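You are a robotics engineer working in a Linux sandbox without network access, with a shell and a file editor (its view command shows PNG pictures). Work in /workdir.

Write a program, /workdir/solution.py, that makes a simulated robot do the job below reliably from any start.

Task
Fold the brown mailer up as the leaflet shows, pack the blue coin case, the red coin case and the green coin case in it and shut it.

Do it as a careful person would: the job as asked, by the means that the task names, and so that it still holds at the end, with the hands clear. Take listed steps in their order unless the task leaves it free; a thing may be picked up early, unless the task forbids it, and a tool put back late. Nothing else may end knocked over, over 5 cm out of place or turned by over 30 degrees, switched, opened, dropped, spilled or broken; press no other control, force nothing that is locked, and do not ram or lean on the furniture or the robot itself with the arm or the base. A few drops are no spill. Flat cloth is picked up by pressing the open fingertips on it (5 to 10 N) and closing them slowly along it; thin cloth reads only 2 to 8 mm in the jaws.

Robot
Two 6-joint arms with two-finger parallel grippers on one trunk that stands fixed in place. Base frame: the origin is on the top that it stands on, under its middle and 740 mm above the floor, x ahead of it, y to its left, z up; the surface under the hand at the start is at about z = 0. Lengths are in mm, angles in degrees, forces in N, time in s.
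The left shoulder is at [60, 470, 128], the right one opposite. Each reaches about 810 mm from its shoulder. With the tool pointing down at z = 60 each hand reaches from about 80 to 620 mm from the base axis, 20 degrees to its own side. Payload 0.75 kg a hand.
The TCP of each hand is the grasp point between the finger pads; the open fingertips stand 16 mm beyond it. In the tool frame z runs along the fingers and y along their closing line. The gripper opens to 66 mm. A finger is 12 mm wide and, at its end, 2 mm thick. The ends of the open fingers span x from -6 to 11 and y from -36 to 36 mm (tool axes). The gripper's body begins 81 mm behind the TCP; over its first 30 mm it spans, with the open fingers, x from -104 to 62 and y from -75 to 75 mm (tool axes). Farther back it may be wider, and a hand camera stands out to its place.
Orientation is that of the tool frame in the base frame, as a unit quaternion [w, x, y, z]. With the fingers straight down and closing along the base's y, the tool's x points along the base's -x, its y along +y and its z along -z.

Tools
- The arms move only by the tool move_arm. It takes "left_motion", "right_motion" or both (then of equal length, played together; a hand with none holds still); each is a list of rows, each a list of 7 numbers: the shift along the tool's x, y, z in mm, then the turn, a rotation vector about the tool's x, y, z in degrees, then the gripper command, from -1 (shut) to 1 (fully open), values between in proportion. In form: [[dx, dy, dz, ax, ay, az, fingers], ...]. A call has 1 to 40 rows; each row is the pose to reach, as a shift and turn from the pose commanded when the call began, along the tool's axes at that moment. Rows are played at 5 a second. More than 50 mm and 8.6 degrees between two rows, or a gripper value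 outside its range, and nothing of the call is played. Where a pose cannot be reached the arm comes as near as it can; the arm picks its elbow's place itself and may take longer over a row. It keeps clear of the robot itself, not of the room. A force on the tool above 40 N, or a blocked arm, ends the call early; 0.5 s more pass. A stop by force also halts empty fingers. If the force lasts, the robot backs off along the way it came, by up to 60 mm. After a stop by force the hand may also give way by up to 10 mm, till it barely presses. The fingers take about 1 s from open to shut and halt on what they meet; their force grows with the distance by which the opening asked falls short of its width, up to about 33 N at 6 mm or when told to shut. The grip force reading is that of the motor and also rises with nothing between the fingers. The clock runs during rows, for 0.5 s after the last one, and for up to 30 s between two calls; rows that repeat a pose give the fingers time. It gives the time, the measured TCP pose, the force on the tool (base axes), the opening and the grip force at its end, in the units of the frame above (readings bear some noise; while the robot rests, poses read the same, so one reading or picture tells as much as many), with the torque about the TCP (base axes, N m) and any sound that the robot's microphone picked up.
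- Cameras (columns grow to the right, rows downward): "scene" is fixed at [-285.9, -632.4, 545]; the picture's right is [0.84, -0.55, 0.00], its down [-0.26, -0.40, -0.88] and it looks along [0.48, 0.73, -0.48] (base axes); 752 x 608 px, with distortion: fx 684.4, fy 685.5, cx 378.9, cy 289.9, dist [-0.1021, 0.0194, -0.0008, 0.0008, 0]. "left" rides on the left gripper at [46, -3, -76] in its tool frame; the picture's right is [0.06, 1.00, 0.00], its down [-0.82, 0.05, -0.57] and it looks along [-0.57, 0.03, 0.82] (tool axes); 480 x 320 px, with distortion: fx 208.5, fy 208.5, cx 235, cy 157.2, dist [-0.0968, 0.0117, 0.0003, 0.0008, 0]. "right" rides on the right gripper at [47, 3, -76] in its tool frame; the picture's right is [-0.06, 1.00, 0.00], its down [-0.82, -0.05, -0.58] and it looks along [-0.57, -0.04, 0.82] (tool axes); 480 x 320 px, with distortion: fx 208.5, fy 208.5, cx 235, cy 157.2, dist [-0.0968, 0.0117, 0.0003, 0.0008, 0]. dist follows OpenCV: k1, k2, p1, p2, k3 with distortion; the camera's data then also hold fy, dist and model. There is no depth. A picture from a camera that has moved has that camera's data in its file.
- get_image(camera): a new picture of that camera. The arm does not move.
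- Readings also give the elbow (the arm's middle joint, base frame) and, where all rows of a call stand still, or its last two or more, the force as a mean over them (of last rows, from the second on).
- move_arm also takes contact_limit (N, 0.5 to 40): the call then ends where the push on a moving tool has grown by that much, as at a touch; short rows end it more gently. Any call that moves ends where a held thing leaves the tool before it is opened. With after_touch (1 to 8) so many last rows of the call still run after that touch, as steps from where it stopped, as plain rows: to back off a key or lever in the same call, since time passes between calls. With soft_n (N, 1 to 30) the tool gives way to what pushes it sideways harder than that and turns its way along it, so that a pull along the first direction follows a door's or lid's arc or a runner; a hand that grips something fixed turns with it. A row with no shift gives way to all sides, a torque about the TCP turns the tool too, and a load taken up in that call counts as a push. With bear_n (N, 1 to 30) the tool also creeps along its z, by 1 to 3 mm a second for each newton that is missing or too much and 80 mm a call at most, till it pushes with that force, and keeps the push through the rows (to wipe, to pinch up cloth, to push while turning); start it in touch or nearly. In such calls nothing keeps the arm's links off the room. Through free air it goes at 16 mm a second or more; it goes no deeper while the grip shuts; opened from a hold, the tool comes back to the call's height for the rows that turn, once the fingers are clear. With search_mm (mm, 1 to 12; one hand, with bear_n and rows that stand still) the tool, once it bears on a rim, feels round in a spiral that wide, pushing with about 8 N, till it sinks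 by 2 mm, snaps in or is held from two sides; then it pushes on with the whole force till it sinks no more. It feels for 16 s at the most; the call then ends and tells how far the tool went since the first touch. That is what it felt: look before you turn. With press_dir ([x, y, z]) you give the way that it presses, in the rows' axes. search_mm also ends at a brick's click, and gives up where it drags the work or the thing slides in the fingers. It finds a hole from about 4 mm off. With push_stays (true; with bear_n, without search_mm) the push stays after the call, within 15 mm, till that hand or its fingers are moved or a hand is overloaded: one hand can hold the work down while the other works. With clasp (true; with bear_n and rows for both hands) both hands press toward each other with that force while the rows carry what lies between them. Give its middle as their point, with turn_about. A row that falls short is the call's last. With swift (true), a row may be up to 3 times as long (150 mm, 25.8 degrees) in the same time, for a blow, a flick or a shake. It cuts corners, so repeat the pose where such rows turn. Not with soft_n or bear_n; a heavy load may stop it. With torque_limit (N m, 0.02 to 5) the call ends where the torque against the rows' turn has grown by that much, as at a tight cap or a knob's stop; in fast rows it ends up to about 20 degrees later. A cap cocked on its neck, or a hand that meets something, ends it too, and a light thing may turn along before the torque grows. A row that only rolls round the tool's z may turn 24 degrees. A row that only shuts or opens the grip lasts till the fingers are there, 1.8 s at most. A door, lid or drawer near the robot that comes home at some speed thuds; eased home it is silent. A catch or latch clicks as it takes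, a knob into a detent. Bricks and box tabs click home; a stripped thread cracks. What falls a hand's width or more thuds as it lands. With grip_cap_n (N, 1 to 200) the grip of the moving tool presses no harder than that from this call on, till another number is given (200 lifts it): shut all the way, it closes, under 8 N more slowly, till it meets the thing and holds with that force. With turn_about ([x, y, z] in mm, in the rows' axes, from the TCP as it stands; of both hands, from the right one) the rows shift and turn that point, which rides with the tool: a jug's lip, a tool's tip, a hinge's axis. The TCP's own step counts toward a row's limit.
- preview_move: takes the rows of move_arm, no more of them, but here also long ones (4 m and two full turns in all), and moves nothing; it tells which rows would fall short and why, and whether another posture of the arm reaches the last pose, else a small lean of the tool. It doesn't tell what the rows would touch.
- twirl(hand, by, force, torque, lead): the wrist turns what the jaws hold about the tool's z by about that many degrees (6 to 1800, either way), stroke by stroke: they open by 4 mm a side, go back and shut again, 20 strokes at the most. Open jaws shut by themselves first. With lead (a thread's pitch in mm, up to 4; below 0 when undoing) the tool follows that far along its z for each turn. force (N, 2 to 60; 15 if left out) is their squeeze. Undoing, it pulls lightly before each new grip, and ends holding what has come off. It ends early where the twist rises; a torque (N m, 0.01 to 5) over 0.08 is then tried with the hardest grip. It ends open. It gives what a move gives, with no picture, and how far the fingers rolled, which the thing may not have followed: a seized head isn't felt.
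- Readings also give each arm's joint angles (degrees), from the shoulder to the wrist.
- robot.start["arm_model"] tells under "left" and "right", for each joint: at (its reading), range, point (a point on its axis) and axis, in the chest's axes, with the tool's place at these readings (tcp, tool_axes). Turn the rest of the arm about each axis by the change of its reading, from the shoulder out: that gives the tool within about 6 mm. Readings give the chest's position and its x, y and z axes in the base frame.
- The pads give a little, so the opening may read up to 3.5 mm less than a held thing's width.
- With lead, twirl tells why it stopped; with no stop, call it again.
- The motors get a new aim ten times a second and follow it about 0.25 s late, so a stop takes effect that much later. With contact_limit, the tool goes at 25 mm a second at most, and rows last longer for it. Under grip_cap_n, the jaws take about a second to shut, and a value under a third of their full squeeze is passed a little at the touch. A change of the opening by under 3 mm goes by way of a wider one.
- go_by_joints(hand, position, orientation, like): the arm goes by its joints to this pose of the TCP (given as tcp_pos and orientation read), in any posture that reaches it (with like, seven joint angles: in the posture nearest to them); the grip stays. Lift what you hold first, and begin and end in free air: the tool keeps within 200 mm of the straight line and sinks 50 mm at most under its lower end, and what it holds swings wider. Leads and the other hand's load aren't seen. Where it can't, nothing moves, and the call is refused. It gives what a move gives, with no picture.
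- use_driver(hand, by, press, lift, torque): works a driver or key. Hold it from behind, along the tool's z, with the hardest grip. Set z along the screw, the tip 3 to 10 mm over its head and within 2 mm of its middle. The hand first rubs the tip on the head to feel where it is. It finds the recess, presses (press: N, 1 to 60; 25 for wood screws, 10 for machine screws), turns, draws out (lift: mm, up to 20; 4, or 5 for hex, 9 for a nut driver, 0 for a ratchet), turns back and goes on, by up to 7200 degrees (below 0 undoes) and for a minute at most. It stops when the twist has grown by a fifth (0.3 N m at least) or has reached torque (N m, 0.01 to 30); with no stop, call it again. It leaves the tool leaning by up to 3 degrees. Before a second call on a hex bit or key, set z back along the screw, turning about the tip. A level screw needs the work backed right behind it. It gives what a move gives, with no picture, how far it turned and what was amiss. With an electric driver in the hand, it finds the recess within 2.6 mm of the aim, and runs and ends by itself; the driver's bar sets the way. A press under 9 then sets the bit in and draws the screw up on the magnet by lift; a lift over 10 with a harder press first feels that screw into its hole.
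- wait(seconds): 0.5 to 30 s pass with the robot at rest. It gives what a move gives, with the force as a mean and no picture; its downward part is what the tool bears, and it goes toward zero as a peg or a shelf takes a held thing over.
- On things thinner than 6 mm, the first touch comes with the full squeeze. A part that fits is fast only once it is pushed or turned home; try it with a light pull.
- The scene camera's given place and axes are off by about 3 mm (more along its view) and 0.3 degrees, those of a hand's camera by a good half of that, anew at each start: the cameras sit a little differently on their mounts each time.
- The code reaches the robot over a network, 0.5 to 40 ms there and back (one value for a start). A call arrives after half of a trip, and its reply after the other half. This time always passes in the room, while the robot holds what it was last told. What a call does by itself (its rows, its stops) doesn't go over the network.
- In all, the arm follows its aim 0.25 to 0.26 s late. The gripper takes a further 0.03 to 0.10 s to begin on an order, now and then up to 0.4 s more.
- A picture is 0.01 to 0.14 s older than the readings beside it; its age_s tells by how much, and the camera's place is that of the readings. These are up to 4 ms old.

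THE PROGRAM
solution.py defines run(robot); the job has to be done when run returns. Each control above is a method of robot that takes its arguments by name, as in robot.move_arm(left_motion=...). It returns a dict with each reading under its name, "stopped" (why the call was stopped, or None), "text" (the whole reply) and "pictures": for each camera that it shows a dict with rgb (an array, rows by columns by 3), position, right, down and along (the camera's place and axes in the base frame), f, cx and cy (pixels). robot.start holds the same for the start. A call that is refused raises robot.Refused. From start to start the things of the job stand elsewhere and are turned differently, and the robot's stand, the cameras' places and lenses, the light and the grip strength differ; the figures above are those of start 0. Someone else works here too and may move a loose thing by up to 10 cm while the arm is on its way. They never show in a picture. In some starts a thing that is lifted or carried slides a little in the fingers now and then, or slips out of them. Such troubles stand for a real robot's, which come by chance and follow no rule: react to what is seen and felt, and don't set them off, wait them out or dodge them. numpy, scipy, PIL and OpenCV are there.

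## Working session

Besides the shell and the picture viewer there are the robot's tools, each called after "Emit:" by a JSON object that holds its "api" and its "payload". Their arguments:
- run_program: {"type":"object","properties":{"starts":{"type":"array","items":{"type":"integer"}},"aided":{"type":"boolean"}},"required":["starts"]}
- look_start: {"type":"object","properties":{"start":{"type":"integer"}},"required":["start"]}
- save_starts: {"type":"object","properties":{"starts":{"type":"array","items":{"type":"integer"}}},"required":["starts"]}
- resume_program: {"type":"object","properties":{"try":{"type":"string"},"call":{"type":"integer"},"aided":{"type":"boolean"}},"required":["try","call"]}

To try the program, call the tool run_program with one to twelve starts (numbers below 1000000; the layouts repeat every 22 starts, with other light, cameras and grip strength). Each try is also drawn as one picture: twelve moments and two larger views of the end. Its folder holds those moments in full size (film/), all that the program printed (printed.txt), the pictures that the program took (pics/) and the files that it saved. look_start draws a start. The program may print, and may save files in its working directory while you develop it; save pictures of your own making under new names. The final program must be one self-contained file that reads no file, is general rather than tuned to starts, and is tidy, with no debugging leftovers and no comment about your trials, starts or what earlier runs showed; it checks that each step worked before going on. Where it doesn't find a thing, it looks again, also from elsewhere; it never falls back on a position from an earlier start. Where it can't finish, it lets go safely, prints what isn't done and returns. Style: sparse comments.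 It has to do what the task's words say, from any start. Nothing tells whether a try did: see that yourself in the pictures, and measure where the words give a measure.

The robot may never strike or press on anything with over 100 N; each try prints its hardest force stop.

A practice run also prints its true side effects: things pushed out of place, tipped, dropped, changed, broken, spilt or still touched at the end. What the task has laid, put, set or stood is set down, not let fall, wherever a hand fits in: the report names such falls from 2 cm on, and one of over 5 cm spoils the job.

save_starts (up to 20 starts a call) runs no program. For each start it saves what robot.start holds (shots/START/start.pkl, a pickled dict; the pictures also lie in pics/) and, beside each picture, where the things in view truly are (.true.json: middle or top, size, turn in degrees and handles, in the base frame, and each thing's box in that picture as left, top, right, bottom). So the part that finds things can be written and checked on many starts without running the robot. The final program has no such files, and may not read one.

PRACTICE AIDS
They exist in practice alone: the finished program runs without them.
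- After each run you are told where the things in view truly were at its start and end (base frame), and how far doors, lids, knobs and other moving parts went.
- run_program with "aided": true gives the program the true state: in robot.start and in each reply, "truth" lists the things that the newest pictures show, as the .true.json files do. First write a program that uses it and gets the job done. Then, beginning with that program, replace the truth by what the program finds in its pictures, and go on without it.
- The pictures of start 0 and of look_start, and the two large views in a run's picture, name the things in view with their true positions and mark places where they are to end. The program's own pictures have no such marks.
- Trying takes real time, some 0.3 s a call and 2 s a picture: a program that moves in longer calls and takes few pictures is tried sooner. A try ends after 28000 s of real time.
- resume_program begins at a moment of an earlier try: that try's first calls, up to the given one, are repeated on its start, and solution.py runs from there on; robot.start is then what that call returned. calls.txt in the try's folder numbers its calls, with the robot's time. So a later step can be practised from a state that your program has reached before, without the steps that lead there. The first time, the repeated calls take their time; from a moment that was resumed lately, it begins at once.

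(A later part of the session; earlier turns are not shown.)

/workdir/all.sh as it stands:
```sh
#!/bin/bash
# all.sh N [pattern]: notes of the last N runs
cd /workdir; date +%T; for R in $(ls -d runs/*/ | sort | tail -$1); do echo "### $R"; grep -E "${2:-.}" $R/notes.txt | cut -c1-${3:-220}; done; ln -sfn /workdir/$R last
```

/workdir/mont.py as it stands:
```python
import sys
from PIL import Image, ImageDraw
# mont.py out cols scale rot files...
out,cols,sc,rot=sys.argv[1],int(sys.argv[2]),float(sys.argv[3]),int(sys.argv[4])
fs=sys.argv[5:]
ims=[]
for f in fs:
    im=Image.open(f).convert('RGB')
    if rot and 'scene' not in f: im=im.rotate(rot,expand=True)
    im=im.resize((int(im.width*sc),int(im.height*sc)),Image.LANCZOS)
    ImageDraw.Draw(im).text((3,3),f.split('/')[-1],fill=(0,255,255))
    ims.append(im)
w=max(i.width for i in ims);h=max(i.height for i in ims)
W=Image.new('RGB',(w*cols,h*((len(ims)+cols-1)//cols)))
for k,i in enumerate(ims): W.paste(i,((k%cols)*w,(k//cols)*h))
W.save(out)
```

Emit:
{"api": "run_program", "payload": {"starts": [7,17,14], "aided": true}}

```text
start 7: the program ran to its end; ended at 118 s after 111 calls; force stops 0; side effects: none; picture: runs/036_start7/film.png
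truly, at the start (base frame, mm): brown mailer middle [127.0, 150.0, 2.0], turned -85.0 degrees; blue coin case middle [214.0, -195.0, 12.0], turned 118.0 degrees; brown mailer inside top [131.0, 151.0, 3.0], turned -85.0 degrees; red coin case middle [137.0, -232.0, 12.0], turned 110.0 degrees; green coin case middle [60.0, -268.0, 12.0], turned 121.0 degrees; brown mailer right lid wing middle [305.0, 63.0, 2.0], turned to -0.0 degrees (shut 90.0, open 0.0); brown mailer right back ear middle [221.0, 44.0, 2.0], turned to -0.0 degrees (shut 90.0, open 0.0); brown tray middle [460.0, -230.0, 15.0], turned -90.0 degrees; brown mailer right wall top middle [142.0, -4.0, 2.0], turned to -0.0 degrees (shut 90.0, open 0.0); brown mailer right outer wall middle [139.0, 28.0, 2.0], turned to 0.0 degrees (shut 90.0, open 0.0); brown mailer right inner wall middle [145.0, -35.0, 2.0], turned to -0.0 degrees (shut 90.0, open 0.0); brown mailer lid middle [294.0, 166.0, 2.0], turned to 0.4 degrees (shut 90.0, open 0.0); brown mailer back wall middle [212.0, 158.0, 2.0], turned to 0.2 degrees (shut 90.0, open 0.0); red cloth middle [432.0, 130.0, 10.0], its own corners [[385.0, 322.0, 1.0], [374.0, -63.0, 1.0], [503.0, -63.0, 1.0], [478.0, 325.0, 2.0]], 41% lying open; brown mailer tuck flap middle [373.0, 173.0, 3.0], turned to 0.1 degrees (shut 90.0, open 0.0); grey goods tray middle [137.0, -232.0, 6.0], turned 115.0 degrees
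truly, at the end (base frame, mm): brown mailer middle [57.0, 187.0, 2.0], turned -69.0 degrees; blue coin case middle [214.0, -195.0, 12.0], turned 118.0 degrees; brown mailer inside top [61.0, 189.0, 3.0], turned -69.0 degrees; red coin case middle [137.0, -232.0, 12.0], turned 110.0 degrees; green coin case middle [60.0, -268.0, 12.0], turned 121.0 degrees; brown mailer right inner wall middle [125.0, 13.0, 2.0], turned to 0.2 degrees (shut 90.0, open 0.0); brown mailer tuck flap middle [125.0, 213.0, 191.0], turned to 1.5 degrees (shut 90.0, open 0.0); brown mailer right wall top middle [113.0, 43.0, 2.0], turned to 0.1 degrees (shut 90.0, open 0.0); brown mailer right outer wall middle [102.0, 73.0, 2.0], turned to -0.0 degrees (shut 90.0, open 0.0); brown mailer right back ear middle [156.0, 103.0, 29.0], turned to -1.1 degrees (shut 90.0, open 0.0); brown mailer right lid wing middle [159.0, 116.0, 113.0], turned to 0.3 degrees (shut 90.0, open 0.0); brown mailer right front ear middle [42.0, 58.0, 29.0], turned to -6.2 degrees (shut 90.0, open 0.0); brown mailer lid middle [122.0, 212.0, 112.0], turned to 9.1 degrees (shut 90.0, open 0.0); brown mailer left lid wing middle [85.0, 308.0, 113.0], turned to 0.1 degrees (shut 90.0, open 0.0); brown mailer back wall middle [115.0, 209.0, 30.0], turned to 78.4 degrees (shut 90.0, open 0.0); brown mailer front wall middle [3.0, 166.0, 30.0], turned to 83.4 degrees (shut 90.0, open 0.0)
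truly, parts that move: brown mailer right lid wing turns from 90 (shut) to 0 (open) degrees: -0 at the start, -0 to 0.3 on the way, 0.3 at the end; brown mailer right back ear turns from 90 (shut) to 0 (open) degrees: -0 at the start, -4.7 to 0.4 on the way, -1.1 at the end; brown mailer right wall top turns from 90 (shut) to 0 (open) degrees: -0 at the start, -0 to 2.6 on the way, 0.1 at the end; brown mailer right outer wall turns from 90 (shut) to 0 (open) degrees: 0 at the start, -2.4 to 3.6 on the way, -0 at the end; brown mailer right inner wall turns from 90 (shut) to 0 (open) degrees: -0 at the start, -0 to 0.2 on the way, 0.2 at the end; brown mailer lid turns from 90 (shut) to 0 (open) degrees: 0.4 at the start, -0.1 to 22.2 on the way, 9.1 at the end; brown mailer back wall turns from 90 (shut) to 0 (open) degrees: 0.2 at the start, 0 to 137.7 on the way, 78.4 at the end; brown mailer tuck flap turns from 90 (shut) to 0 (open) degrees: 0.1 at the start, 0.1 to 2.9 on the way, 1.5 at the end

start 17: the program ran to its end; ended at 17 s after 24 calls; force stops 0; side effects: sale mailer is still touched; coin cloth is still touched; picture: runs/036_start17/film.png
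truly, at the start (base frame, mm): brown mailer middle [136.0, 144.0, 2.0], turned -104.0 degrees; blue coin case middle [247.0, -248.0, 12.0], turned 97.0 degrees; brown mailer inside top [140.0, 143.0, 3.0], turned -104.0 degrees; red coin case middle [162.0, -253.0, 12.0], turned 89.0 degrees; green coin case middle [78.0, -258.0, 12.0], turned 100.0 degrees; brown mailer right lid wing middle [276.0, 4.0, 2.0], turned to -0.0 degrees (shut 90.0, open 0.0); brown mailer right back ear middle [190.0, 13.0, 2.0], turned to -0.0 degrees (shut 90.0, open 0.0); brown mailer lid middle [299.0, 105.0, 2.0], turned to 0.4 degrees (shut 90.0, open 0.0); brown mailer tuck flap middle [376.0, 86.0, 3.0], turned to 0.1 degrees (shut 90.0, open 0.0); brown mailer back wall middle [219.0, 124.0, 2.0], turned to 0.2 degrees (shut 90.0, open 0.0); red cloth middle [432.0, 80.0, 10.0], its own corners [[387.0, 273.0, 1.0], [374.0, -112.0, 1.0], [503.0, -113.0, 1.0], [478.0, 275.0, 2.0]], 41% lying open; brown mailer right outer wall middle [108.0, 25.0, 2.0], turned to 0.0 degrees (shut 90.0, open 0.0); brown mailer right wall top middle [100.0, -7.0, 2.0], turned to -0.0 degrees (shut 90.0, open 0.0); brown mailer right inner wall middle [93.0, -37.0, 2.0], turned to -0.0 degrees (shut 90.0, open 0.0); brown mailer left lid wing middle [324.0, 205.0, 2.0], turned to -0.0 degrees (shut 90.0, open 0.0); brown mailer left back ear middle [244.0, 236.0, 2.0], turned to -0.0 degrees (shut 90.0, open 0.0)
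truly, at the end (base frame, mm): brown mailer middle [51.0, 138.0, 2.0], turned -96.0 degrees; blue coin case middle [247.0, -248.0, 12.0], turned 97.0 degrees; brown mailer inside top [55.0, 138.0, 3.0], turned -96.0 degrees; red coin case middle [162.0, -253.0, 12.0], turned 89.0 degrees; green coin case middle [78.0, -258.0, 12.0], turned 100.0 degrees; red cloth middle [417.0, 88.0, 8.0], its own corners [[364.0, 269.0, 1.0], [343.0, -76.0, 1.0], [495.0, -112.0, 1.0], [477.0, 275.0, 2.0]], 53% lying open; brown mailer back wall middle [135.0, 130.0, 2.0], turned to 0.3 degrees (shut 90.0, open 0.0); brown mailer front wall middle [-33.0, 147.0, 2.0], turned to 0.2 degrees (shut 90.0, open 0.0); brown mailer right outer wall middle [38.0, 17.0, 2.0], turned to 0.3 degrees (shut 90.0, open 0.0); brown mailer tuck flap middle [296.0, 113.0, 3.0], turned to -0.6 degrees (shut 90.0, open 0.0); brown mailer right back ear middle [122.0, 16.0, 2.0], turned to 0.7 degrees (shut 90.0, open 0.0); brown mailer right front ear middle [-44.0, 33.0, 2.0], turned to 0.4 degrees (shut 90.0, open 0.0); brown mailer left outer wall middle [64.0, 260.0, 2.0], turned to 0.5 degrees (shut 90.0, open 0.0); brown mailer right wall top middle [35.0, -16.0, 2.0], turned to -0.0 degrees (shut 90.0, open 0.0); brown mailer left back ear middle [145.0, 244.0, 2.0], turned to 0.8 degrees (shut 90.0, open 0.0); brown mailer lid middle [217.0, 121.0, 2.0], turned to 0.4 degrees (shut 90.0, open 0.0)
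truly, parts that move: brown mailer right lid wing turns from 90 (shut) to 0 (open) degrees: -0 at the start, -0 to -0 on the way, -0 at the end; brown mailer right back ear turns from 90 (shut) to 0 (open) degrees: -0 at the start, -0 to 0.7 on the way, 0.7 at the end; brown mailer lid turns from 90 (shut) to 0 (open) degrees: 0.4 at the start, 0.2 to 0.9 on the way, 0.4 at the end; brown mailer tuck flap turns from 90 (shut) to 0 (open) degrees: 0.1 at the start, -0.6 to 0.5 on the way, -0.6 at the end; brown mailer back wall turns from 90 (shut) to 0 (open) degrees: 0.2 at the start, 0 to 0.3 on the way, 0.3 at the end; brown mailer right outer wall turns from 90 (shut) to 0 (open) degrees: 0 at the start, 0 to 0.3 on the way, 0.3 at the end; brown mailer right wall top turns from 90 (shut) to 0 (open) degrees: -0 at the start, -0 to -0 on the way, -0 at the end; brown mailer right inner wall turns from 90 (shut) to 0 (open) degrees: -0 at the start, -0 to -0 on the way, -0 at the end
ERROR

start 14: the program ran to its end; ended at 41 s after 36 calls; force stops 0; side effects: sale mailer is still touched; picture: runs/036_start14/film.png
truly, at the start (base frame, mm): brown mailer middle [58.0, 242.0, 2.0], turned -54.0 degrees; blue coin case middle [213.0, -137.0, 12.0], turned 98.0 degrees; brown mailer inside top [61.0, 244.0, 3.0], turned -54.0 degrees; red coin case middle [128.0, -144.0, 12.0], turned 90.0 degrees; green coin case middle [44.0, -151.0, 12.0], turned 101.0 degrees; microphone middle [465.0, -480.0, 96.0], turned -90.0 degrees; ring light middle [465.0, -380.0, 126.0], turned -90.0 degrees; red plug middle [336.0, -479.0, 6.0], turned 0.0 degrees; red plug middle [290.0, -479.0, 6.0], turned 0.0 degrees; full nickel tube middle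 [415.0, 512.0, 42.0], turned 90.0 degrees; brown mailer tuck flap middle [258.0, 386.0, 2.0], turned to -0.0 degrees (shut 90.0, open 0.0); yellow lead middle [225.0, -482.0, 3.0]; white push cap middle [350.0, 512.0, 7.0], turned 90.0 degrees; full nickel tube middle [415.0, 575.0, 42.0], turned 90.0 degrees; brown mailer lid middle [194.0, 340.0, 2.0], turned to -0.0 degrees (shut 90.0, open 0.0); yellow plug middle [202.0, -356.0, 6.0], turned 0.0 degrees
truly, at the end (base frame, mm): brown mailer middle [19.0, 242.0, 2.0], turned -56.0 degrees; blue coin case middle [213.0, -137.0, 12.0], turned 98.0 degrees; brown mailer inside top [22.0, 245.0, 3.0], turned -56.0 degrees; red coin case middle [128.0, -144.0, 12.0], turned 90.0 degrees; green coin case middle [44.0, -151.0, 12.0], turned 101.0 degrees; brown mailer back wall middle [89.0, 290.0, 2.0], turned to 0.1 degrees (shut 90.0, open 0.0); brown mailer right outer wall middle [87.0, 141.0, 2.0], turned to 0.0 degrees (shut 90.0, open 0.0); brown mailer right back ear middle [151.0, 194.0, 2.0], turned to 0.0 degrees (shut 90.0, open 0.0); brown mailer front wall middle [-51.0, 196.0, 2.0], turned to 0.0 degrees (shut 90.0, open 0.0); brown mailer right wall top middle [105.0, 114.0, 2.0], turned to 0.0 degrees (shut 90.0, open 0.0); brown mailer right front ear middle [13.0, 101.0, 2.0], turned to 0.0 degrees (shut 90.0, open 0.0); brown mailer right inner wall middle [123.0, 87.0, 2.0], turned to 0.0 degrees (shut 90.0, open 0.0); brown mailer lid middle [158.0, 336.0, 2.0], turned to -0.1 degrees (shut 90.0, open 0.0); brown mailer right lid wing middle [216.0, 250.0, 2.0], turned to -0.0 degrees (shut 90.0, open 0.0); brown mailer left front ear middle [-114.0, 291.0, 2.0], turned to 0.0 degrees (shut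 90.0, open 0.0); brown mailer left outer wall middle [-49.0, 344.0, 2.0], turned to 0.4 degrees (shut 90.0, open 0.0)
truly, parts that move: brown mailer tuck flap turns from 90 (shut) to 0 (open) degrees: -0 at the start, -0 to -0 on the way, -0 at the end; brown mailer lid turns from 90 (shut) to 0 (open) degrees: -0 at the start, -0.1 to -0 on the way, -0.1 at the end; brown mailer front wall turns from 90 (shut) to 0 (open) degrees: 0 at the start, 0 to 0.1 on the way, 0 at the end; brown mailer back wall turns from 90 (shut) to 0 (open) degrees: -0 at the start, -0 to 0.1 on the way, 0.1 at the end; brown mailer left outer wall turns from 90 (shut) to 0 (open) degrees: -0 at the start, -0 to 0.4 on the way, 0.4 at the end; brown mailer right outer wall turns from 90 (shut) to 0 (open) degrees: -0 at the start, -0 to -0 on the way, 0 at the end; brown mailer left front ear turns from 90 (shut) to 0 (open) degrees: -0 at the start, -0 to -0 on the way, 0 at the end; brown mailer left back ear turns from 90 (shut) to 0 (open) degrees: 0 at the start, 0 to 0.3 on the way, 0.3 at the end
ERROR
```

```bash
cd /workdir; ./all.sh 3 '^\[|cloth|Stuck|Error|#|^== end' 170 | grep -vE 'half|creased|pinched|holding|begun|under'
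```

```text
00:39:14
### runs/036_start14/
== free_of_cloth 0 0.0
[1] start t=0.0 [58.0, 242.0, 2.0] -54.0 0 
[9] dragged by [-43.5  -1. ] t=9.7 [19.0, 240.0, 1.0] -55.0 0 
[31] held t=37.4 [19.0, 242.0, 2.0] -56.0 0 
[34] front free t=40.8 [19.0, 242.0, 2.0] -56.0 0 
    if hasattr(self, 'seen') and name in self.seen and self.seen[name]['now'] < least: raise Stuck(name + ' did not fold')
<run_path>.Stuck: front wall did not fold
[36] error t=40.8 [19.0, 242.0, 2.0] -56.0 0 
### runs/036_start17/
== free_of_cloth 0 0.0
[1] start t=0.0 [136.0, 144.0, 2.0] -104.0 0 
       cloth [432.0, 80.0, 10.0] [[387.0, 273.0], [374.0, -112.0], [503.0, -113.0], [478.0, 275.0]] [[387.0, 273.0, 1.0], [360.0, -110.0, 4.0], [503.0, -113.0, 1.0], [478
[15] cloth held t=13.1 [136.0, 144.0, 2.0] -104.0 0 lid=0.9
[18] drawn out t=15.1 [65.0, 135.0, 2.0] -98.0 0 Lback ear=0.8
       cloth [421.0, 84.0, 8.0] [[378.0, 270.0], [358.0, -92.0], [501.0, -112.0], [478.0, 275.0]] [[378.0, 270.0, 1.0], [329.0, -92.0, 1.0], [501.0, -112.0, 1.0], [478.0,
[21] drawn out t=16.3 [52.0, 138.0, 2.0] -96.0 0 Lback ear=0.8
       cloth [417.0, 88.0, 8.0] [[364.0, 269.0], [344.0, -77.0], [496.0, -112.0], [477.0, 275.0]] [[364.0, 269.0, 1.0], [314.0, -77.0, 1.0], [496.0, -112.0, 1.0], [477.0,
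   # 22 right hand out of reach, approached as far as the arm can: row 1 (row 1: the arm would meet the robot's body; short by 5.0 mm and 0.0 degrees)
  File "solution.py", line 457, in free_of_cloth
    raise Stuck(str(self.last['stopped'] or 'out of reach'))
<run_path>.Stuck: out of reach
[24] error t=17.1 [51.0, 138.0, 2.0] -96.0 0 Lback ear=0.8
### runs/036_start7/
== free_of_cloth 0 0.0
[1] start t=0.0 [127.0, 150.0, 2.0] -85.0 0 
       cloth [432.0, 130.0, 10.0] [[385.0, 322.0], [374.0, -63.0], [503.0, -63.0], [478.0, 325.0]] [[385.0, 322.0, 1.0], [360.0, -60.0, 4.0], [503.0, -63.0, 1.0], [478.0,
[14] cloth held t=12.3 [127.0, 151.0, 2.0] -85.0 0 
[17] drawn out t=14.2 [41.0, 143.0, 1.0] -81.0 0 
       cloth [414.0, 133.0, 7.0] [[331.0, 307.0], [359.0, -42.0], [500.0, -62.0], [477.0, 322.0]] [[331.0, 307.0, 5.0], [326.0, -45.0, 14.0], [500.0, -62.0, 1.0], [477.0,
[20] drawn out t=15.2 [17.0, 143.0, 2.0] -80.0 0 
       cloth [409.0, 136.0, 6.0] [[331.0, 306.0], [343.0, -28.0], [489.0, -65.0], [476.0, 321.0]] [[331.0, 306.0, 6.0], [306.0, -32.0, 13.0], [489.0, -65.0, 1.0], [476.0,
[27] drawn out t=25.4 [13.0, 144.0, 2.0] -80.0 0 
[33] dragged by [10. 71.] t=31.2 [24.0, 215.0, 1.0] -83.0 0 
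[35] dragged by [-8.1 -3. ] t=32.0 [18.0, 215.0, 2.0] -83.0 0 
[52] held t=56.0 [16.0, 217.0, 2.0] -83.0 0 front=143.4 Lfront ear=-19.4 Rfront ear=-19.4
[55] front free t=59.9 [16.0, 217.0, 2.0] -83.0 0 front=83.5 Lfront ear=-6.2 Rfront ear=-6.2
[63] shifted to [ 55. 194.  21.] t=69.3 [59.0, 193.0, 2.0] -69.0 0 front=89.5 Lfront ear=-6.2 Rfront ear=-6.2
[77] top t=79.2 [66.0, 194.0, 28.0] -69.0 28 back=28.0 front=80.8 Lfront ear=-6.2 Rfront ear=-6.2 Router=3.6
[87] released t=87.2 [59.0, 189.0, 9.0] -69.0 8 front=83.7 Lfront ear=-6.2 Louter=0.8 Rfront ear=-6.2
[93] side held t=94.0 [58.0, 189.0, 2.0] -69.0 0 back=7.5 front=83.5 Rfront ear=-6.2
[98] lid 45 t=99.8 [58.0, 189.0, 4.0] -69.0 0 back=36.8 front=83.5 lid=11.5 Rfront ear=-6.2 Router=-2.4 Rtop=2.6 tuck=2.9
[101] lid 100 t=102.5 [58.0, 189.0, 2.0] -69.0 1 back=92.6 front=83.5 lid=9.5 Rfront ear=-6.2 Router=-2.2 Rtop=1.9 tuck=2.6
[105] lid held t=111.8 [58.0, 189.0, 2.0] -69.0 0 back=137.7 front=83.5 lid=21.6 Rback ear=-4.7 Rfront ear=-6.2 tuck=2.6
[109] lid free t=116.2 [58.0, 189.0, 2.0] -69.0 0 back=79.6 front=83.5 lid=9.4 Rback ear=-1.1 Rfront ear=-6.2 tuck=1.5
== end 111 118.4
```

```bash
cd /workdir; sed -n 1,22p runs/036_start14/notes.txt | cut -c1-170; python3 mont.py v/a.png 3 1 0 $(ls runs/036_start14/pics/*_left.png | sed -n 3,4p) $(ls runs/036_start7/pics/*_left.png | sed -n 6p)
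```

```text
== free_of_cloth 0 0.0
[1] start t=0.0 [58.0, 242.0, 2.0] -54.0 0 
== lay_out 3 4.2
[9] dragged by [-43.5  -1. ] t=9.7 [19.0, 240.0, 1.0] -55.0 0 
       l tip [-15.6  35.7   3.2] miss [ 6.3 -3.3  0.2] F [15.1 -0.1 27.4] gap 0.3 shift [ 0.   0.  -3.3]
== front_wall 10 10.6
[26] holding t=25.0 [16.0, 242.0, 2.0] -55.0 0 
       l tip [-109.5   26.4   51.6] miss [-1.6 -0.6  0.5] F [4.  0.8 1.4] gap 49.6 shift [ 0.   0.  -3.3]
       r tip [ 20.1 -29.5   2.7] miss [-1.9  2.5 -0.3] F [-3.9 -4.3 14.1] gap 0.2 shift [2.  0.  2.2]
[28] begun t=27.8 [19.0, 243.0, 2.0] -56.0 0 
       l tip [-78.2  26.9  30.7] miss [ 0.9 -0.1  1.6] F [-7.7 -2.7 -2.8] gap 49.6 shift [ 0.   0.  -3.3]
       r tip [ 23.6 -34.2   2.4] miss [ 0.3  1.2 -0.6] F [-2.  -4.4 15.5] gap 0.2 shift [2.  0.  2.2]
[31] held t=37.4 [19.0, 242.0, 2.0] -56.0 0 
       l tip [-6.2 27.  31.8] miss [ 1.8  0.  -0.2] F [-2.3 -0.2 -0.1] gap 26.1 shift [ 0.   0.  -3.3]
       r tip [ 21.1 -32.9   2.4] miss [ 0.3  1.2 -0.6] F [-0.1 -1.8 16.3] gap 0.2 shift [2.  0.  2.2]
[34] front free t=40.8 [19.0, 242.0, 2.0] -56.0 0 
       l tip [-71.4  -9.9  85.7] miss [-1.4  0.1  0.7] F [-1.7  0.5 -3.8] gap 33.3 shift [ 0.   0.  -3.3]
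       r tip [ 21.  -32.9   2.4] miss [ 0.2  1.2 -0.6] F [-0.1 -2.  16.5] gap 0.2 shift [2.  0.  2.2]
Traceback (most recent call last):
  File "solution.py", line 636, in run
    getattr(job, s)()
    ~~~~~~~~~~~~~~~^^
```

View /workdir/v/a.png

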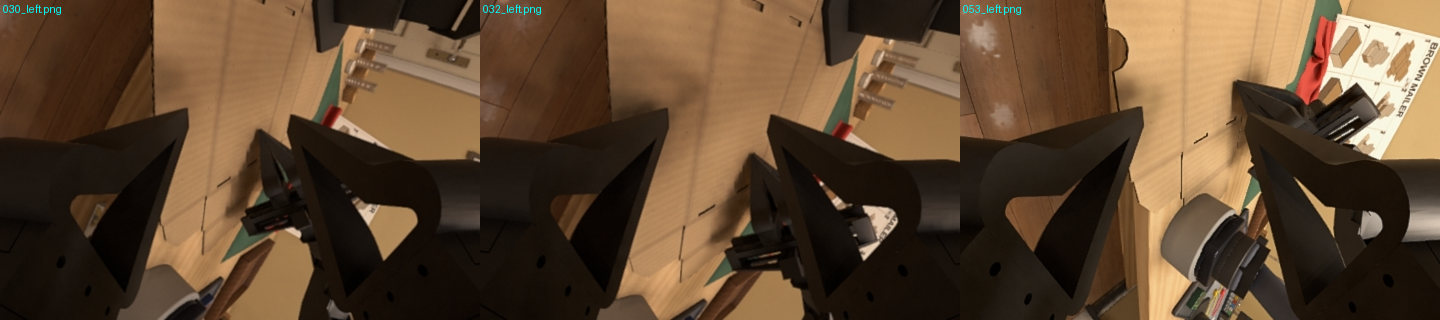

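```bash
cd /workdir; cat geo.py src/paths.py; sed -n 1,40p des2.py | cut -c1-220; cat d2.py | cut -c1-220 | head -40
```

```text
import numpy as np, cv2
from scipy.spatial import ConvexHull
for f in ('kin','box'): exec(open(f'/workdir/src/{f}.py').read())
np.set_printoptions(precision=1,suppress=True,linewidth=200)
TIP=np.array([2.5,0,16])
def bx(x,y,z): return np.array([[a,b,c] for a in x for b in y for c in z],float)
def pieces(gap):
    P={}
    for s in (1,-1):
        sec=lambda z,x0,x1,t: [[x,s*(gap/2+y),z] for x in (x0,x1) for y in (0,t)]
        P[f'f{s}']=np.array(sec(16,-2,8,1.7)+sec(-38,-23,18,23),float)
        P[f'g{s}']=np.array(sec(-38,-23,18,23)+sec(-55,-29,28,26)+sec(-80,-29,28,26),float)
    P['rail']=bx((-38,30),(-75,75),(-80,-108)); P['cam']=bx((30,62),(-22,22),(-74,-100))
    P['big']=bx((-58,-110),(-62,62),(-92,-145)); P['motor']=bx((-58,35),(-33,33),(-108,-230))
    return {k:v-TIP for k,v in P.items()}
_c={}
def hulls(gap):
    g=int(round(gap/2)*2)
    if g not in _c:
        o={}
        for k,v in pieces(g).items():
            h=ConvexHull(v); eq=np.unique(h.equations.round(4),axis=0)
            pts=[v[a]+(v[b]-v[a])*t for s in h.simplices for a,b in((s[0],s[1]),(s[1],s[2]),(s[0],s[2])) for t in np.linspace(0,1,int(np.linalg.norm(v[a]-v[b])/9)+2)]
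            o[k]=(v,eq,np.unique(np.round(pts,1),axis=0),h.simplices)
        _c[g]=o
    return _c[g]
def cloud(name):
    P=np.array(PANELS[name][3],float); out=[]
    for a,b in zip(P,np.roll(P,-1,0)): out+=[a+(b-a)*t for t in np.linspace(0,1,int(np.linalg.norm(b-a)/3)+2)]
    for u in np.arange(P[:,0].min(),P[:,0].max(),8):
        for v in np.arange(P[:,1].min(),P[:,1].max(),8):
            if cv2.pointPolygonTest(P.astype(np.float32),(u,v),False)>0: out.append([u,v])
    return np.c_[np.array(out),np.full(len(out),1.5)]
CL={n:cloud(n) for n in PANELS}
def dist(X,p,R,gap,above=0):
    Y=(X-p)@R
    if above: Y=Y[np.linalg.norm(Y,axis=1)>above]
    if not len(Y): return 999,''
    return min(((Y@eq[:,:3].T+eq[:,3]).max(1).min(),k) for k,(v,eq,_,_) in hulls(gap).items())
def to_panels(p,R,gap,angles,skip=(),F=None):
    F=F or fold(angles); o={}
    for n,(A,t) in F.items():
        if n in skip: continue
        X=CL[n]@A.T+t
        if X[:,2].max()<4: continue
        d,k=dist(X,p,R,gap); o[n]=(d-1.5,k)
    return o
def to_table(p,R,gap): return min(((v@R.T+p)[:,2].min(),k) for k,(v,*_) in hulls(gap).items() if k[0]!='f')
def hand_hand(a,b):
    X=np.vstack([h[2] for h in hulls(a[2]).values()])@a[1].T+a[0]; Y=np.vstack([h[2] for h in hulls(b[2]).values()])@b[1].T+b[0]
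    return min(dist(X,*b),dist(Y,*a))
def draw(items,eye,ctr,size=(520,400),sc=1.1):
    z=np.array(eye,float); z/=np.linalg.norm(z); x=np.cross([0,0,1] if abs(z[2])<.99 else [1,0,0],z); x/=np.linalg.norm(x); y=np.cross(z,x)
    W,H=size; im=np.full((H,W,3),245,np.uint8); zb=np.full((H,W),-1e9,np.float32); gx,gy=np.meshgrid(np.arange(W),np.arange(H))
    for P,col in items:
        Q=(P-ctr)@np.c_[x,y,z]; S=np.c_[W/2+Q[:,0]*sc,H/2-Q[:,1]*sc,Q[:,2]]
        n=np.cross(S-S.mean(0),np.roll(S,-1,0)-S.mean(0)).sum(0); m=np.zeros((H,W),np.uint8); pts=S[:,:2].round().astype(np.int32); cv2.fillPoly(m,[pts],1)
        if len(P)>3: cv2.polylines(m,[pts],True,2)
        if abs(n[2])<1e-6*np.linalg.norm(n)+1e-9: continue
        yy,xx=np.nonzero(m); c=S.mean(0); d=np.clip(c[2]-(n[0]*(xx-c[0])+n[1]*(yy-c[1]))/n[2],S[:,2].min(),S[:,2].max())
        nn=np.cross(P-P.mean(0),np.roll(P,-1,0)-P.mean(0)).sum(0); sh=.55+.45*abs(nn@[.3,.5,.8])/np.linalg.norm(nn)
        ok=d>zb[yy,xx]; yy,xx=yy[ok],xx[ok]; zb[yy,xx]=d[ok]; im[yy,xx]=np.array(col)*sh*np.where(m[yy,xx]==2,.5,1)[:,None]
    return im
def scene(angles,hands,T=(np.eye(3),np.zeros(3))):
    it=[]
    for n,(A,t) in fold(angles).items():
        P=np.array(PANELS[n][3],float); it.append(((np.c_[P,np.full(len(P),1.5)]@A.T+t)@T[0].T+T[1],(110,170,220)))
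    for (p,R,g),col in zip(hands,((200,120,90),(100,190,110))):
        for k,(v,eq,_,S) in hulls(g).items(): it+=[(v[s]@R.T+p,(60,60,230) if k=='cam' else col) for s in S]
    return it

def cs(deg): return np.array([np.cos(np.radians(deg)), np.sin(np.radians(deg))])

def lifting(reach, angle, lean, slope, half, preload=3.5):
    """Where the tip belongs, outward from a crease and above the table, while it carries a flap up by its edge
    and then slides on to the flap's outer face. The finger's face overhangs by slope and lies half before the tip."""
    along, out = cs(angle), cs(angle - 90)
    face = max(lean - slope, -slope) if angle + lean - slope < 90 else 90 - angle
    up, inward = cs(90 - face), cs(180 - face)
    overlap = np.interp(angle, [0, 35, 85], [1, 2, 13])
    gap = half - np.interp(angle, [0, 50, 90], [preload, preload, 0])
    if angle > 90: gap = np.interp(angle, [90, 130], [half, min(half, 2.5)])
    return [0, CARD / 2] + reach * along + CARD / 2 * out - overlap * up - gap * inward
from geo import *
exec(open('src/paths.py').read())
def H(x): return np.array(x[:3],float),held(*x[3:6]),x[6]
def q_of(hand,c,yaw,x):
    p,R,_=H(x); B=rz(yaw); p=B@p+[*c,0]; R=B@R
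    q=ik(hand,p-R@TIP,R)
    if q is None: return 'UNREACH'
    w=p-R@(TIP+[0,0,199.7]); return f'q{q.round().astype(int)} D{np.linalg.norm(w-SHOULDER[hand]):.0f} w{w.round().astype(int)}'
def report(tag,A,hands,c=(68,215),yaw=5,skip=()):
    s=f'{tag}: '
    if len(hands)==2: d,k=hand_hand(H(hands['left']),H(hands['right'])); s+=f'hands {d:.0f}{k} '
    for h,x in hands.items():
        o=to_panels(*H(x),A); near=sorted(o.items(),key=lambda t:t[1][0])[:3]
        s+=f'\n    {h} table {to_table(*H(x))[0]:.0f} '+' '.join(f"{n if isinstance(n,str) else n[0]+'RL'[n[1]>0]}:{d:.0f}{k}" for n,(d,k) in near if d<30)+' '+q_of(h,c,yaw,x)
    print(s); return scene(A,[H(x) for x in hands.values()])
def sheet(frames,eyes,ctr,out='v/a.png',sc=.9,size=(400,330)):
    cv2.imwrite(out,np.vstack([np.hstack([draw(f,e,np.array(ctr),size,sc) for f in frames]) for e in eyes]))
if __name__=='__main__':
    fr=[]
    hold=[20,-35,3,-180,0,-25,0]
    for th in (0,45,90,120,150):
        l=np.interp(th,[0,45,150],[10,25,25]); a,z=lifting(56.5,th,l,10,5.5)
        fr.append(report(f'front {th}',{'front':th},{'left':[-55.5-a,np.interp(th,[90,150],[-22,-18]),z,0,-l,np.interp(th,[40,120],[0,15]),0],'right':hold}))
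    hold=[150,-45,3,-180,-8,-27,0]
    for th in (0,50,100):
        l=np.interp(th,[0,45,100],[10,25,25]); a,z=lifting(50,th,l,10,5.5)
        fr.append(report(f'tuck {th}',{'front':90,'tuck':th},{'left':[221.1+a,-30,z,180,l,np.interp(th,[0,100],[0,10]),0],'right':hold}))
    hold=[-18,-135,3,-180,0,-30,0]
    for th in (0,40,80,115,148):
        A={'front':90,'tuck':95,'back':th}; R,t=fold(A)['tuck']; p=R@[256,-45,-4]+t
        fr.append(report(f'lid {th}',A,{'left':[*p,180,np.interp(th,[0,150],[30,-20]),10,0],'right':hold}))
    sheet([fr[i] for i in (0,4,7,10,12)],[(0,-1,.25),(0,0,1),(-1,0,.3)],(40,-30,80),size=(380,330),sc=.62)
from des3 import *
def lid(x):
    hu,hv,hc,hlu,hlv,l1,l2,lv2,cam=x
    hold=[hu,hv,3,hc,hlu,hlv,0]; out=[]
    for th in (0,40,70,90,105,120,135,150):
        A={'front':90,'tuck':95,'back':th}; R,t=fold(A)['tuck']; p=R@[256,-45,-4]+t
        out.append((A,{'left':[*p,cam,np.interp(th,[0,150],[l1,l2]),lv2,0],'right':hold},{('left','tuck'):25}))
    return out
for c in ((68,215),(110,235)):
  for c0 in (-180,-90):
    optimise(lid,[-18,-145,c0,0,-30,30,-20,10,180],[8,5,25,8,6,5,8,8,20],c,5,150,lo=[-40,-149,-270,-30,-45,15,-40,-20,-30],hi=[20,-100,30,30,0,45,35,30,260])
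```

```bash
cd /workdir && ls && wc -l src/*.py && cat src/box.py && cat src/arm.py
```

```text
__pycache__
all.sh
an1.py
an10.py
an2.py
an3.py
an4.py
an5.py
an6.py
an7.py
an8.py
an9.py
d1.py
d2.py
d3.py
des1.py
des2.py
des3.py
dump.py
fake.py
fitsag.py
fitsag2.py
fitsag3.py
fitsag4.py
geo.py
geo1.py
last
last.sh
mk.py
mk.sh
mont.py
pics
runs
shots
solution.py
src
start0
te.py
v
zoom.py
  198 src/arm.py
  167 src/arm_old.py
   45 src/box.py
   33 src/cam.py
   75 src/dev.py
   42 src/e1.py
   32 src/e2.py
   19 src/e3.py
   29 src/e4.py
   36 src/e5.py
   15 src/e6.py
   33 src/e7.py
  222 src/job.py
  195 src/job_pry.py
   70 src/kin.py
   13 src/paths.py
 1224 total

def both(half): return half + [(u, -v) for u, v in half[::-1]]

def blank():
    """Each panel's parent, a point on its crease, the way out from it, and its outline, all on the flat blank.
    u runs toward the lid and v to the left of that."""
    notch = [(-112, 10), (-105, 7), (-102, 0.01)]
    panels = {
        'base': (None, None, None, both([(-55.5, 93.4), (55.5, 93.4)])),
        'front': ('base', (-55.5, 0), (-1, 0), both([(-55.5, 89.8), (-112, 89.8)] + notch)),
        'back': ('base', (55.5, 0), (1, 0), both([(55.5, 89.8), (113.4, 89.8)])),
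        'lid': ('back', (113.4, 0), (1, 0), both([(113.4, 82), (221.1, 82)])),
        'tuck': ('lid', (221.1, 0), (1, 0), both([(221.1, 76.5), (255, 76.5), (266, 71.5), (271, 60)]))}
    for s in (1, -1):
        def add(name, parent, v, outline):
            panels[name, s] = (parent, (0, s * v), (0, s), [(a, s * b) for a, b in outline])
        ear = [(58.5, 89.8), (58.5, 137), (62, 140.5), (94, 140.5), (109, 116), (111, 89.8)]
        add('back ear', 'back', 89.8, ear)
        add('front ear', 'front', 89.8, [(-a, b) for a, b in ear])
        add('outer', 'base', 93.4, [(-56.5, 93.4), (-56.5, 151.2), (56.5, 151.2), (56.5, 93.4)])
        add('top', ('outer', s), 151.2, [(-53, 151.2), (-53, 158.2), (53, 158.2), (53, 151.2)])
        add('inner', ('top', s), 158.2, [(-52.5, 158.2), (-50.5, 208), (-38, 208), (-36, 213), (-20, 213), (-18, 208),
                                         (18, 208), (20, 213), (36, 213), (38, 208), (50.5, 208), (52.5, 158.2)])
        add('wing', 'lid', 82, [(117, 82), (117.5, 90), (120, 96), (129.5, 108), (146, 120), (162.5, 131.2), (197.6, 131.2), (216, 82)])
    return panels

PANELS = blank()
CARD = 3.

def fold(angles):
    """For each panel, the turn and shift that take it from the flat blank to its place at these angles."""
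    out = {}
    for name, (parent, at, way, _) in PANELS.items():
        if parent is None:
            out[name] = np.eye(3), np.zeros(3)
            continue
        A, t = out[parent]
        h = np.array([*at, CARD / 2])
        R = rot([way[1], -way[0], 0], angles.get(name, 0))
        out[name] = A @ R, t + A @ (h - R @ h)
    return out

def held(cam, lu=0, lv=0):
    """A hand that points down with its camera toward this bearing, then leans its wrist toward +u and +v."""
    return vec2R([-lv, lu, 0]) @ rz(cam) @ np.diag([1., -1, -1])

HANDS = ('left', 'right')
FRICTION = np.array([.18, .45, .52, .16, .19, .2])
COMPLY = np.array([.25, .14, .16, .23, .23, .5])
SAG = np.array([[0, 0, 0, 0], [-.98, -.87, -.15, -.26], [0, -.3, -.14, .4], [0, 0, -.92, -.16], [0, 0, -.39, -.19], [0, 0, 0, .85]])
TIP = np.array([2.5, 0, 16])

class Stuck(Exception):
    pass

def levers(hand, q):
    pts, axes, p, R = chain(hand, q)
    links = np.array([pts[2] - pts[1], pts[3] - pts[2], p - pts[3], R[:, 0] * 100])
    return axes @ np.cross(links, [0, 0, -1]).T / 300

def jaw(gap): return float(np.clip(gap / 33 - 1, -1, 1))

class Arm:
    """A pose is x, y, z of the point between the fingertips, the three angles of held(), the opening and the force
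    that the tips are to exert. The soft joints are led ahead of their aim by their sag, their friction and that force."""

    def __init__(self, rig, hand):
        self.rig, self.hand = rig, hand
        self.shift, self.offset = np.zeros(3), np.zeros(6)
        self.lean, self.bias = np.zeros(6), np.zeros(6)
        self.aim = np.r_[np.zeros(6), 66., 0, 0, 0]
        self.resync()

    def resync(self):
        self.cmd, self.q_aim = self.tcp, self.q
        self.aim = np.r_[self.pose, self.aim[6], 0, 0, 0]

    @property
    def tcp(self):
        r = self.rig.last
        return np.array(r[self.hand + '_tcp_pos']), q2R(r[self.hand + '_orientation'])

    @property
    def q(self):
        q = joints(self.rig.last, self.hand)
        fine = ik(self.hand, *self.tcp, q)
        return q if fine is None or np.abs(fine - q).max() > 1.5 else fine

    @property
    def pose(self):
        p, R = fk(self.hand, self.q + self.offset)
        w = -R[:, 2]
        lean = w[:2] / max(np.hypot(*w[:2]), 1e-9) * np.degrees(np.arccos(np.clip(w[2], -1, 1)))
        x = vec2R([-lean[1], lean[0], 0]).T @ R[:, 0]
        mid = 100 * SIDE[self.hand]
        cam = (np.degrees(np.arctan2(x[1], x[0])) - mid + 180) % 360 - 180 + mid
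        return np.r_[p + R @ TIP + self.shift, cam, lean]

    @property
    def gap(self): return self.rig.last[self.hand + '_finger_gap']

    @property
    def force(self): return np.array(self.rig.last[self.hand + '_ft_force'])

    @property
    def miss(self): return self.pose[:3] - self.aim[:3]

    def solve(self, x, like):
        R = held(*x[3:6])
        q = ik(self.hand, x[:3] - R @ TIP - self.shift, R, like)
        if q is None or (q < LIMITS[:, 0] + 2).any() or (q > LIMITS[:, 1] - 2).any():
            raise Stuck(f'the {self.hand} arm cannot reach {np.round(x[:6])}')
        return q - self.offset

    def led(self, q, load=(0, 0, 0)):
        push = COMPLY * (load @ jacobian(self.hand, q)[:3]) / 1000
        lever = levers(self.hand, q)
        friction = FRICTION + [0, .56 * abs(lever[1] @ [1, .7, .3, 0]), 0, 0, 0, 0]
        return fk(self.hand, q + (SAG * lever).sum(1) + friction * self.lean + self.bias + push)

    def swing(self, x):
        """Goes by the joints, which also ties later rows to a known commanded pose."""
        q = self.solve(x, self.q_aim)
        self.lean, self.bias = np.clip((q - self.q_aim) / .15, -1, 1), np.zeros(6)
        p, R = self.led(q)
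        self.rig.last = self.rig.robot.go_by_joints(hand=self.hand, position=p.tolist(), orientation=R2q(R), like=np.insert(q, 2, 0).tolist())
        self.cmd, self.q_aim, self.aim = (p, R), q, np.r_[x[:6], self.aim[6], 0, 0, 0]

    def route(self, poses, step=12., turn=6., ease=False):
        """Rows of even pace from the present aim through these poses."""
        way = np.array([self.aim, *poses], float)
        d = np.diff(way, axis=0)
        spin = [np.linalg.norm(rvec(held(*a[3:6]).T @ held(*(a[3:6] + e[3:6] / 8)))) * 8 for a, e in zip(way, d)]
        cost = np.max([np.linalg.norm(d[:, :3], axis=1) / step, np.array(spin) / turn, np.abs(d[:, 6]) / 16], 0)
        s = np.r_[0, np.cumsum(cost + 1e-6)]
        pace = np.ones(max(1, int(np.ceil(s[-1] - 1e-3))))
        if ease: pace = np.r_[.4, pace, .35]
        return list(np.array([np.interp(np.cumsum(pace) / pace.sum() * s[-1], s, c) for c in way.T]).T)

    def commands(self, rows, steady=False):
        qs = [self.q_aim]
        for x in rows:
            qs.append(self.solve(x, qs[-1]))
        out = []
        for q, x in zip(qs[1:], rows):
            if not steady: self.lean = np.clip(self.lean + (q - self.q_aim) / .15, -1, 1)
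            self.bias = self.bias * np.exp(-np.abs(q - self.q_aim).max() / 25)
            self.q_aim, self.aim = q, np.array(x, float)
            out.append((*self.led(q, x[7:]), jaw(x[6])))
        return out

    def follow(self, poses, step=12., turn=6., **kw):
        return self.rig.play({self: self.route(poses, step, turn)}, **kw)

    def travel(self, *poses): return self.rig.travel({self: poses})

    def moved(self, dx=0., dy=0., dz=0., gap=None):
        x = self.aim.copy()
        x[:3] += dx, dy, dz
        if gap is not None: x[6] = gap
        return x

    def settle(self, within=1., tries=3):
        for _ in range(tries):
            if np.linalg.norm(self.miss) < within: break
            err = self.q_aim - self.q
            for j in np.flatnonzero(np.abs(err) > .05):
                if np.sign(err[j]) * self.lean[j] > .6:
                    self.bias[j] += err[j] * .9
                else:
                    self.lean[j] = np.sign(err[j]) * .65
            self.rig.play({self: [self.aim]})

    def level(self, z):
        """The tips are known to be at this height now."""
        dz = z - self.pose[2]
        self.shift[2] += dz
        self.aim[2] += dz

    def touch(self, z, force=8., step=1.5):
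        """Sinks until the tips bear on a surface that lies at this height."""
        while self.force[2] < force:
            if self.aim[2] < z - 22: raise Stuck(f'the {self.hand} hand found nothing to touch')
            self.follow([self.moved(dz=-step)])
        self.level(z)

    def press(self, z, force):
        """Comes down on a surface at this height and goes on pressing on it."""
        self.touch(z, 7.)
        self.bear(z, force)

    def bear(self, z, force):
        x = np.r_[self.aim[:2], z, self.aim[3:9], -force]
        self.q_aim = self.solve(x, self.q_aim)
        self.follow([x])

    def give(self, way):
        """Millimetres that the tips yield to each newton along this way."""
        J = jacobian(self.hand, self.q_aim)
        lever = way @ (J[:3] + np.cross(J[3:].T, held(*self.aim[3:6]) @ TIP).T)
        return (COMPLY * lever ** 2).sum() * np.pi / 180e3

    def unload(self, dz=8.):
        x = self.moved()
        x[2], x[7:] = max(x[2], self.pose[2]) + dz, 0
        return x

class Rig:
    def __init__(self, robot):
        self.robot, self.last = robot, robot.start
        self.left, self.right = Arm(self, 'left'), Arm(self, 'right')

    def travel(self, ways):
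        return self.play({arm: arm.route(poses, 42, 13, True) for arm, poses in ways.items()}, swift=True)

    def play(self, rows, steady=False, **kw):
        longest = (140, 25) if kw.get('swift') else (48, 8.4)
        cmds = {arm: self.even(arm.cmd, arm.commands(r, steady), *longest) for arm, r in rows.items()}
        n = max(map(len, cmds.values()))
        heard = ''
        for i in range(0, n, 40):
            args = {}
            for arm, c in cmds.items():
                part = (c + [c[-1]] * (n - len(c)))[i:i + 40]
                p0, R0 = arm.cmd
                args[arm.hand + '_motion'] = [[*map(float, R0.T @ (p - p0)), *map(float, rvec(R0.T @ R)), g] for p, R, g in part]
                arm.cmd = part[-1][:2]
            self.last = self.robot.move_arm(**args, **kw)
            heard += self.last['text']
            if self.last['stopped'] or 'out of reach' in self.last['text']:
                for arm in cmds: arm.resync()
                raise Stuck(str(self.last['stopped'] or 'out of reach'))
        return heard

    @staticmethod
    def even(a, cmds, step, turn):
        out = []
        for b in cmds:
            d, w = b[0] - a[0], rvec(a[1].T @ b[1])
            n = max(1, int(np.ceil(max(np.linalg.norm(d) / step, np.linalg.norm(w) / turn))))
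            out += [(a[0] + d * k / n, a[1] @ vec2R(w * k / n), b[2]) for k in range(1, n + 1)]
            a = b
        return out
```

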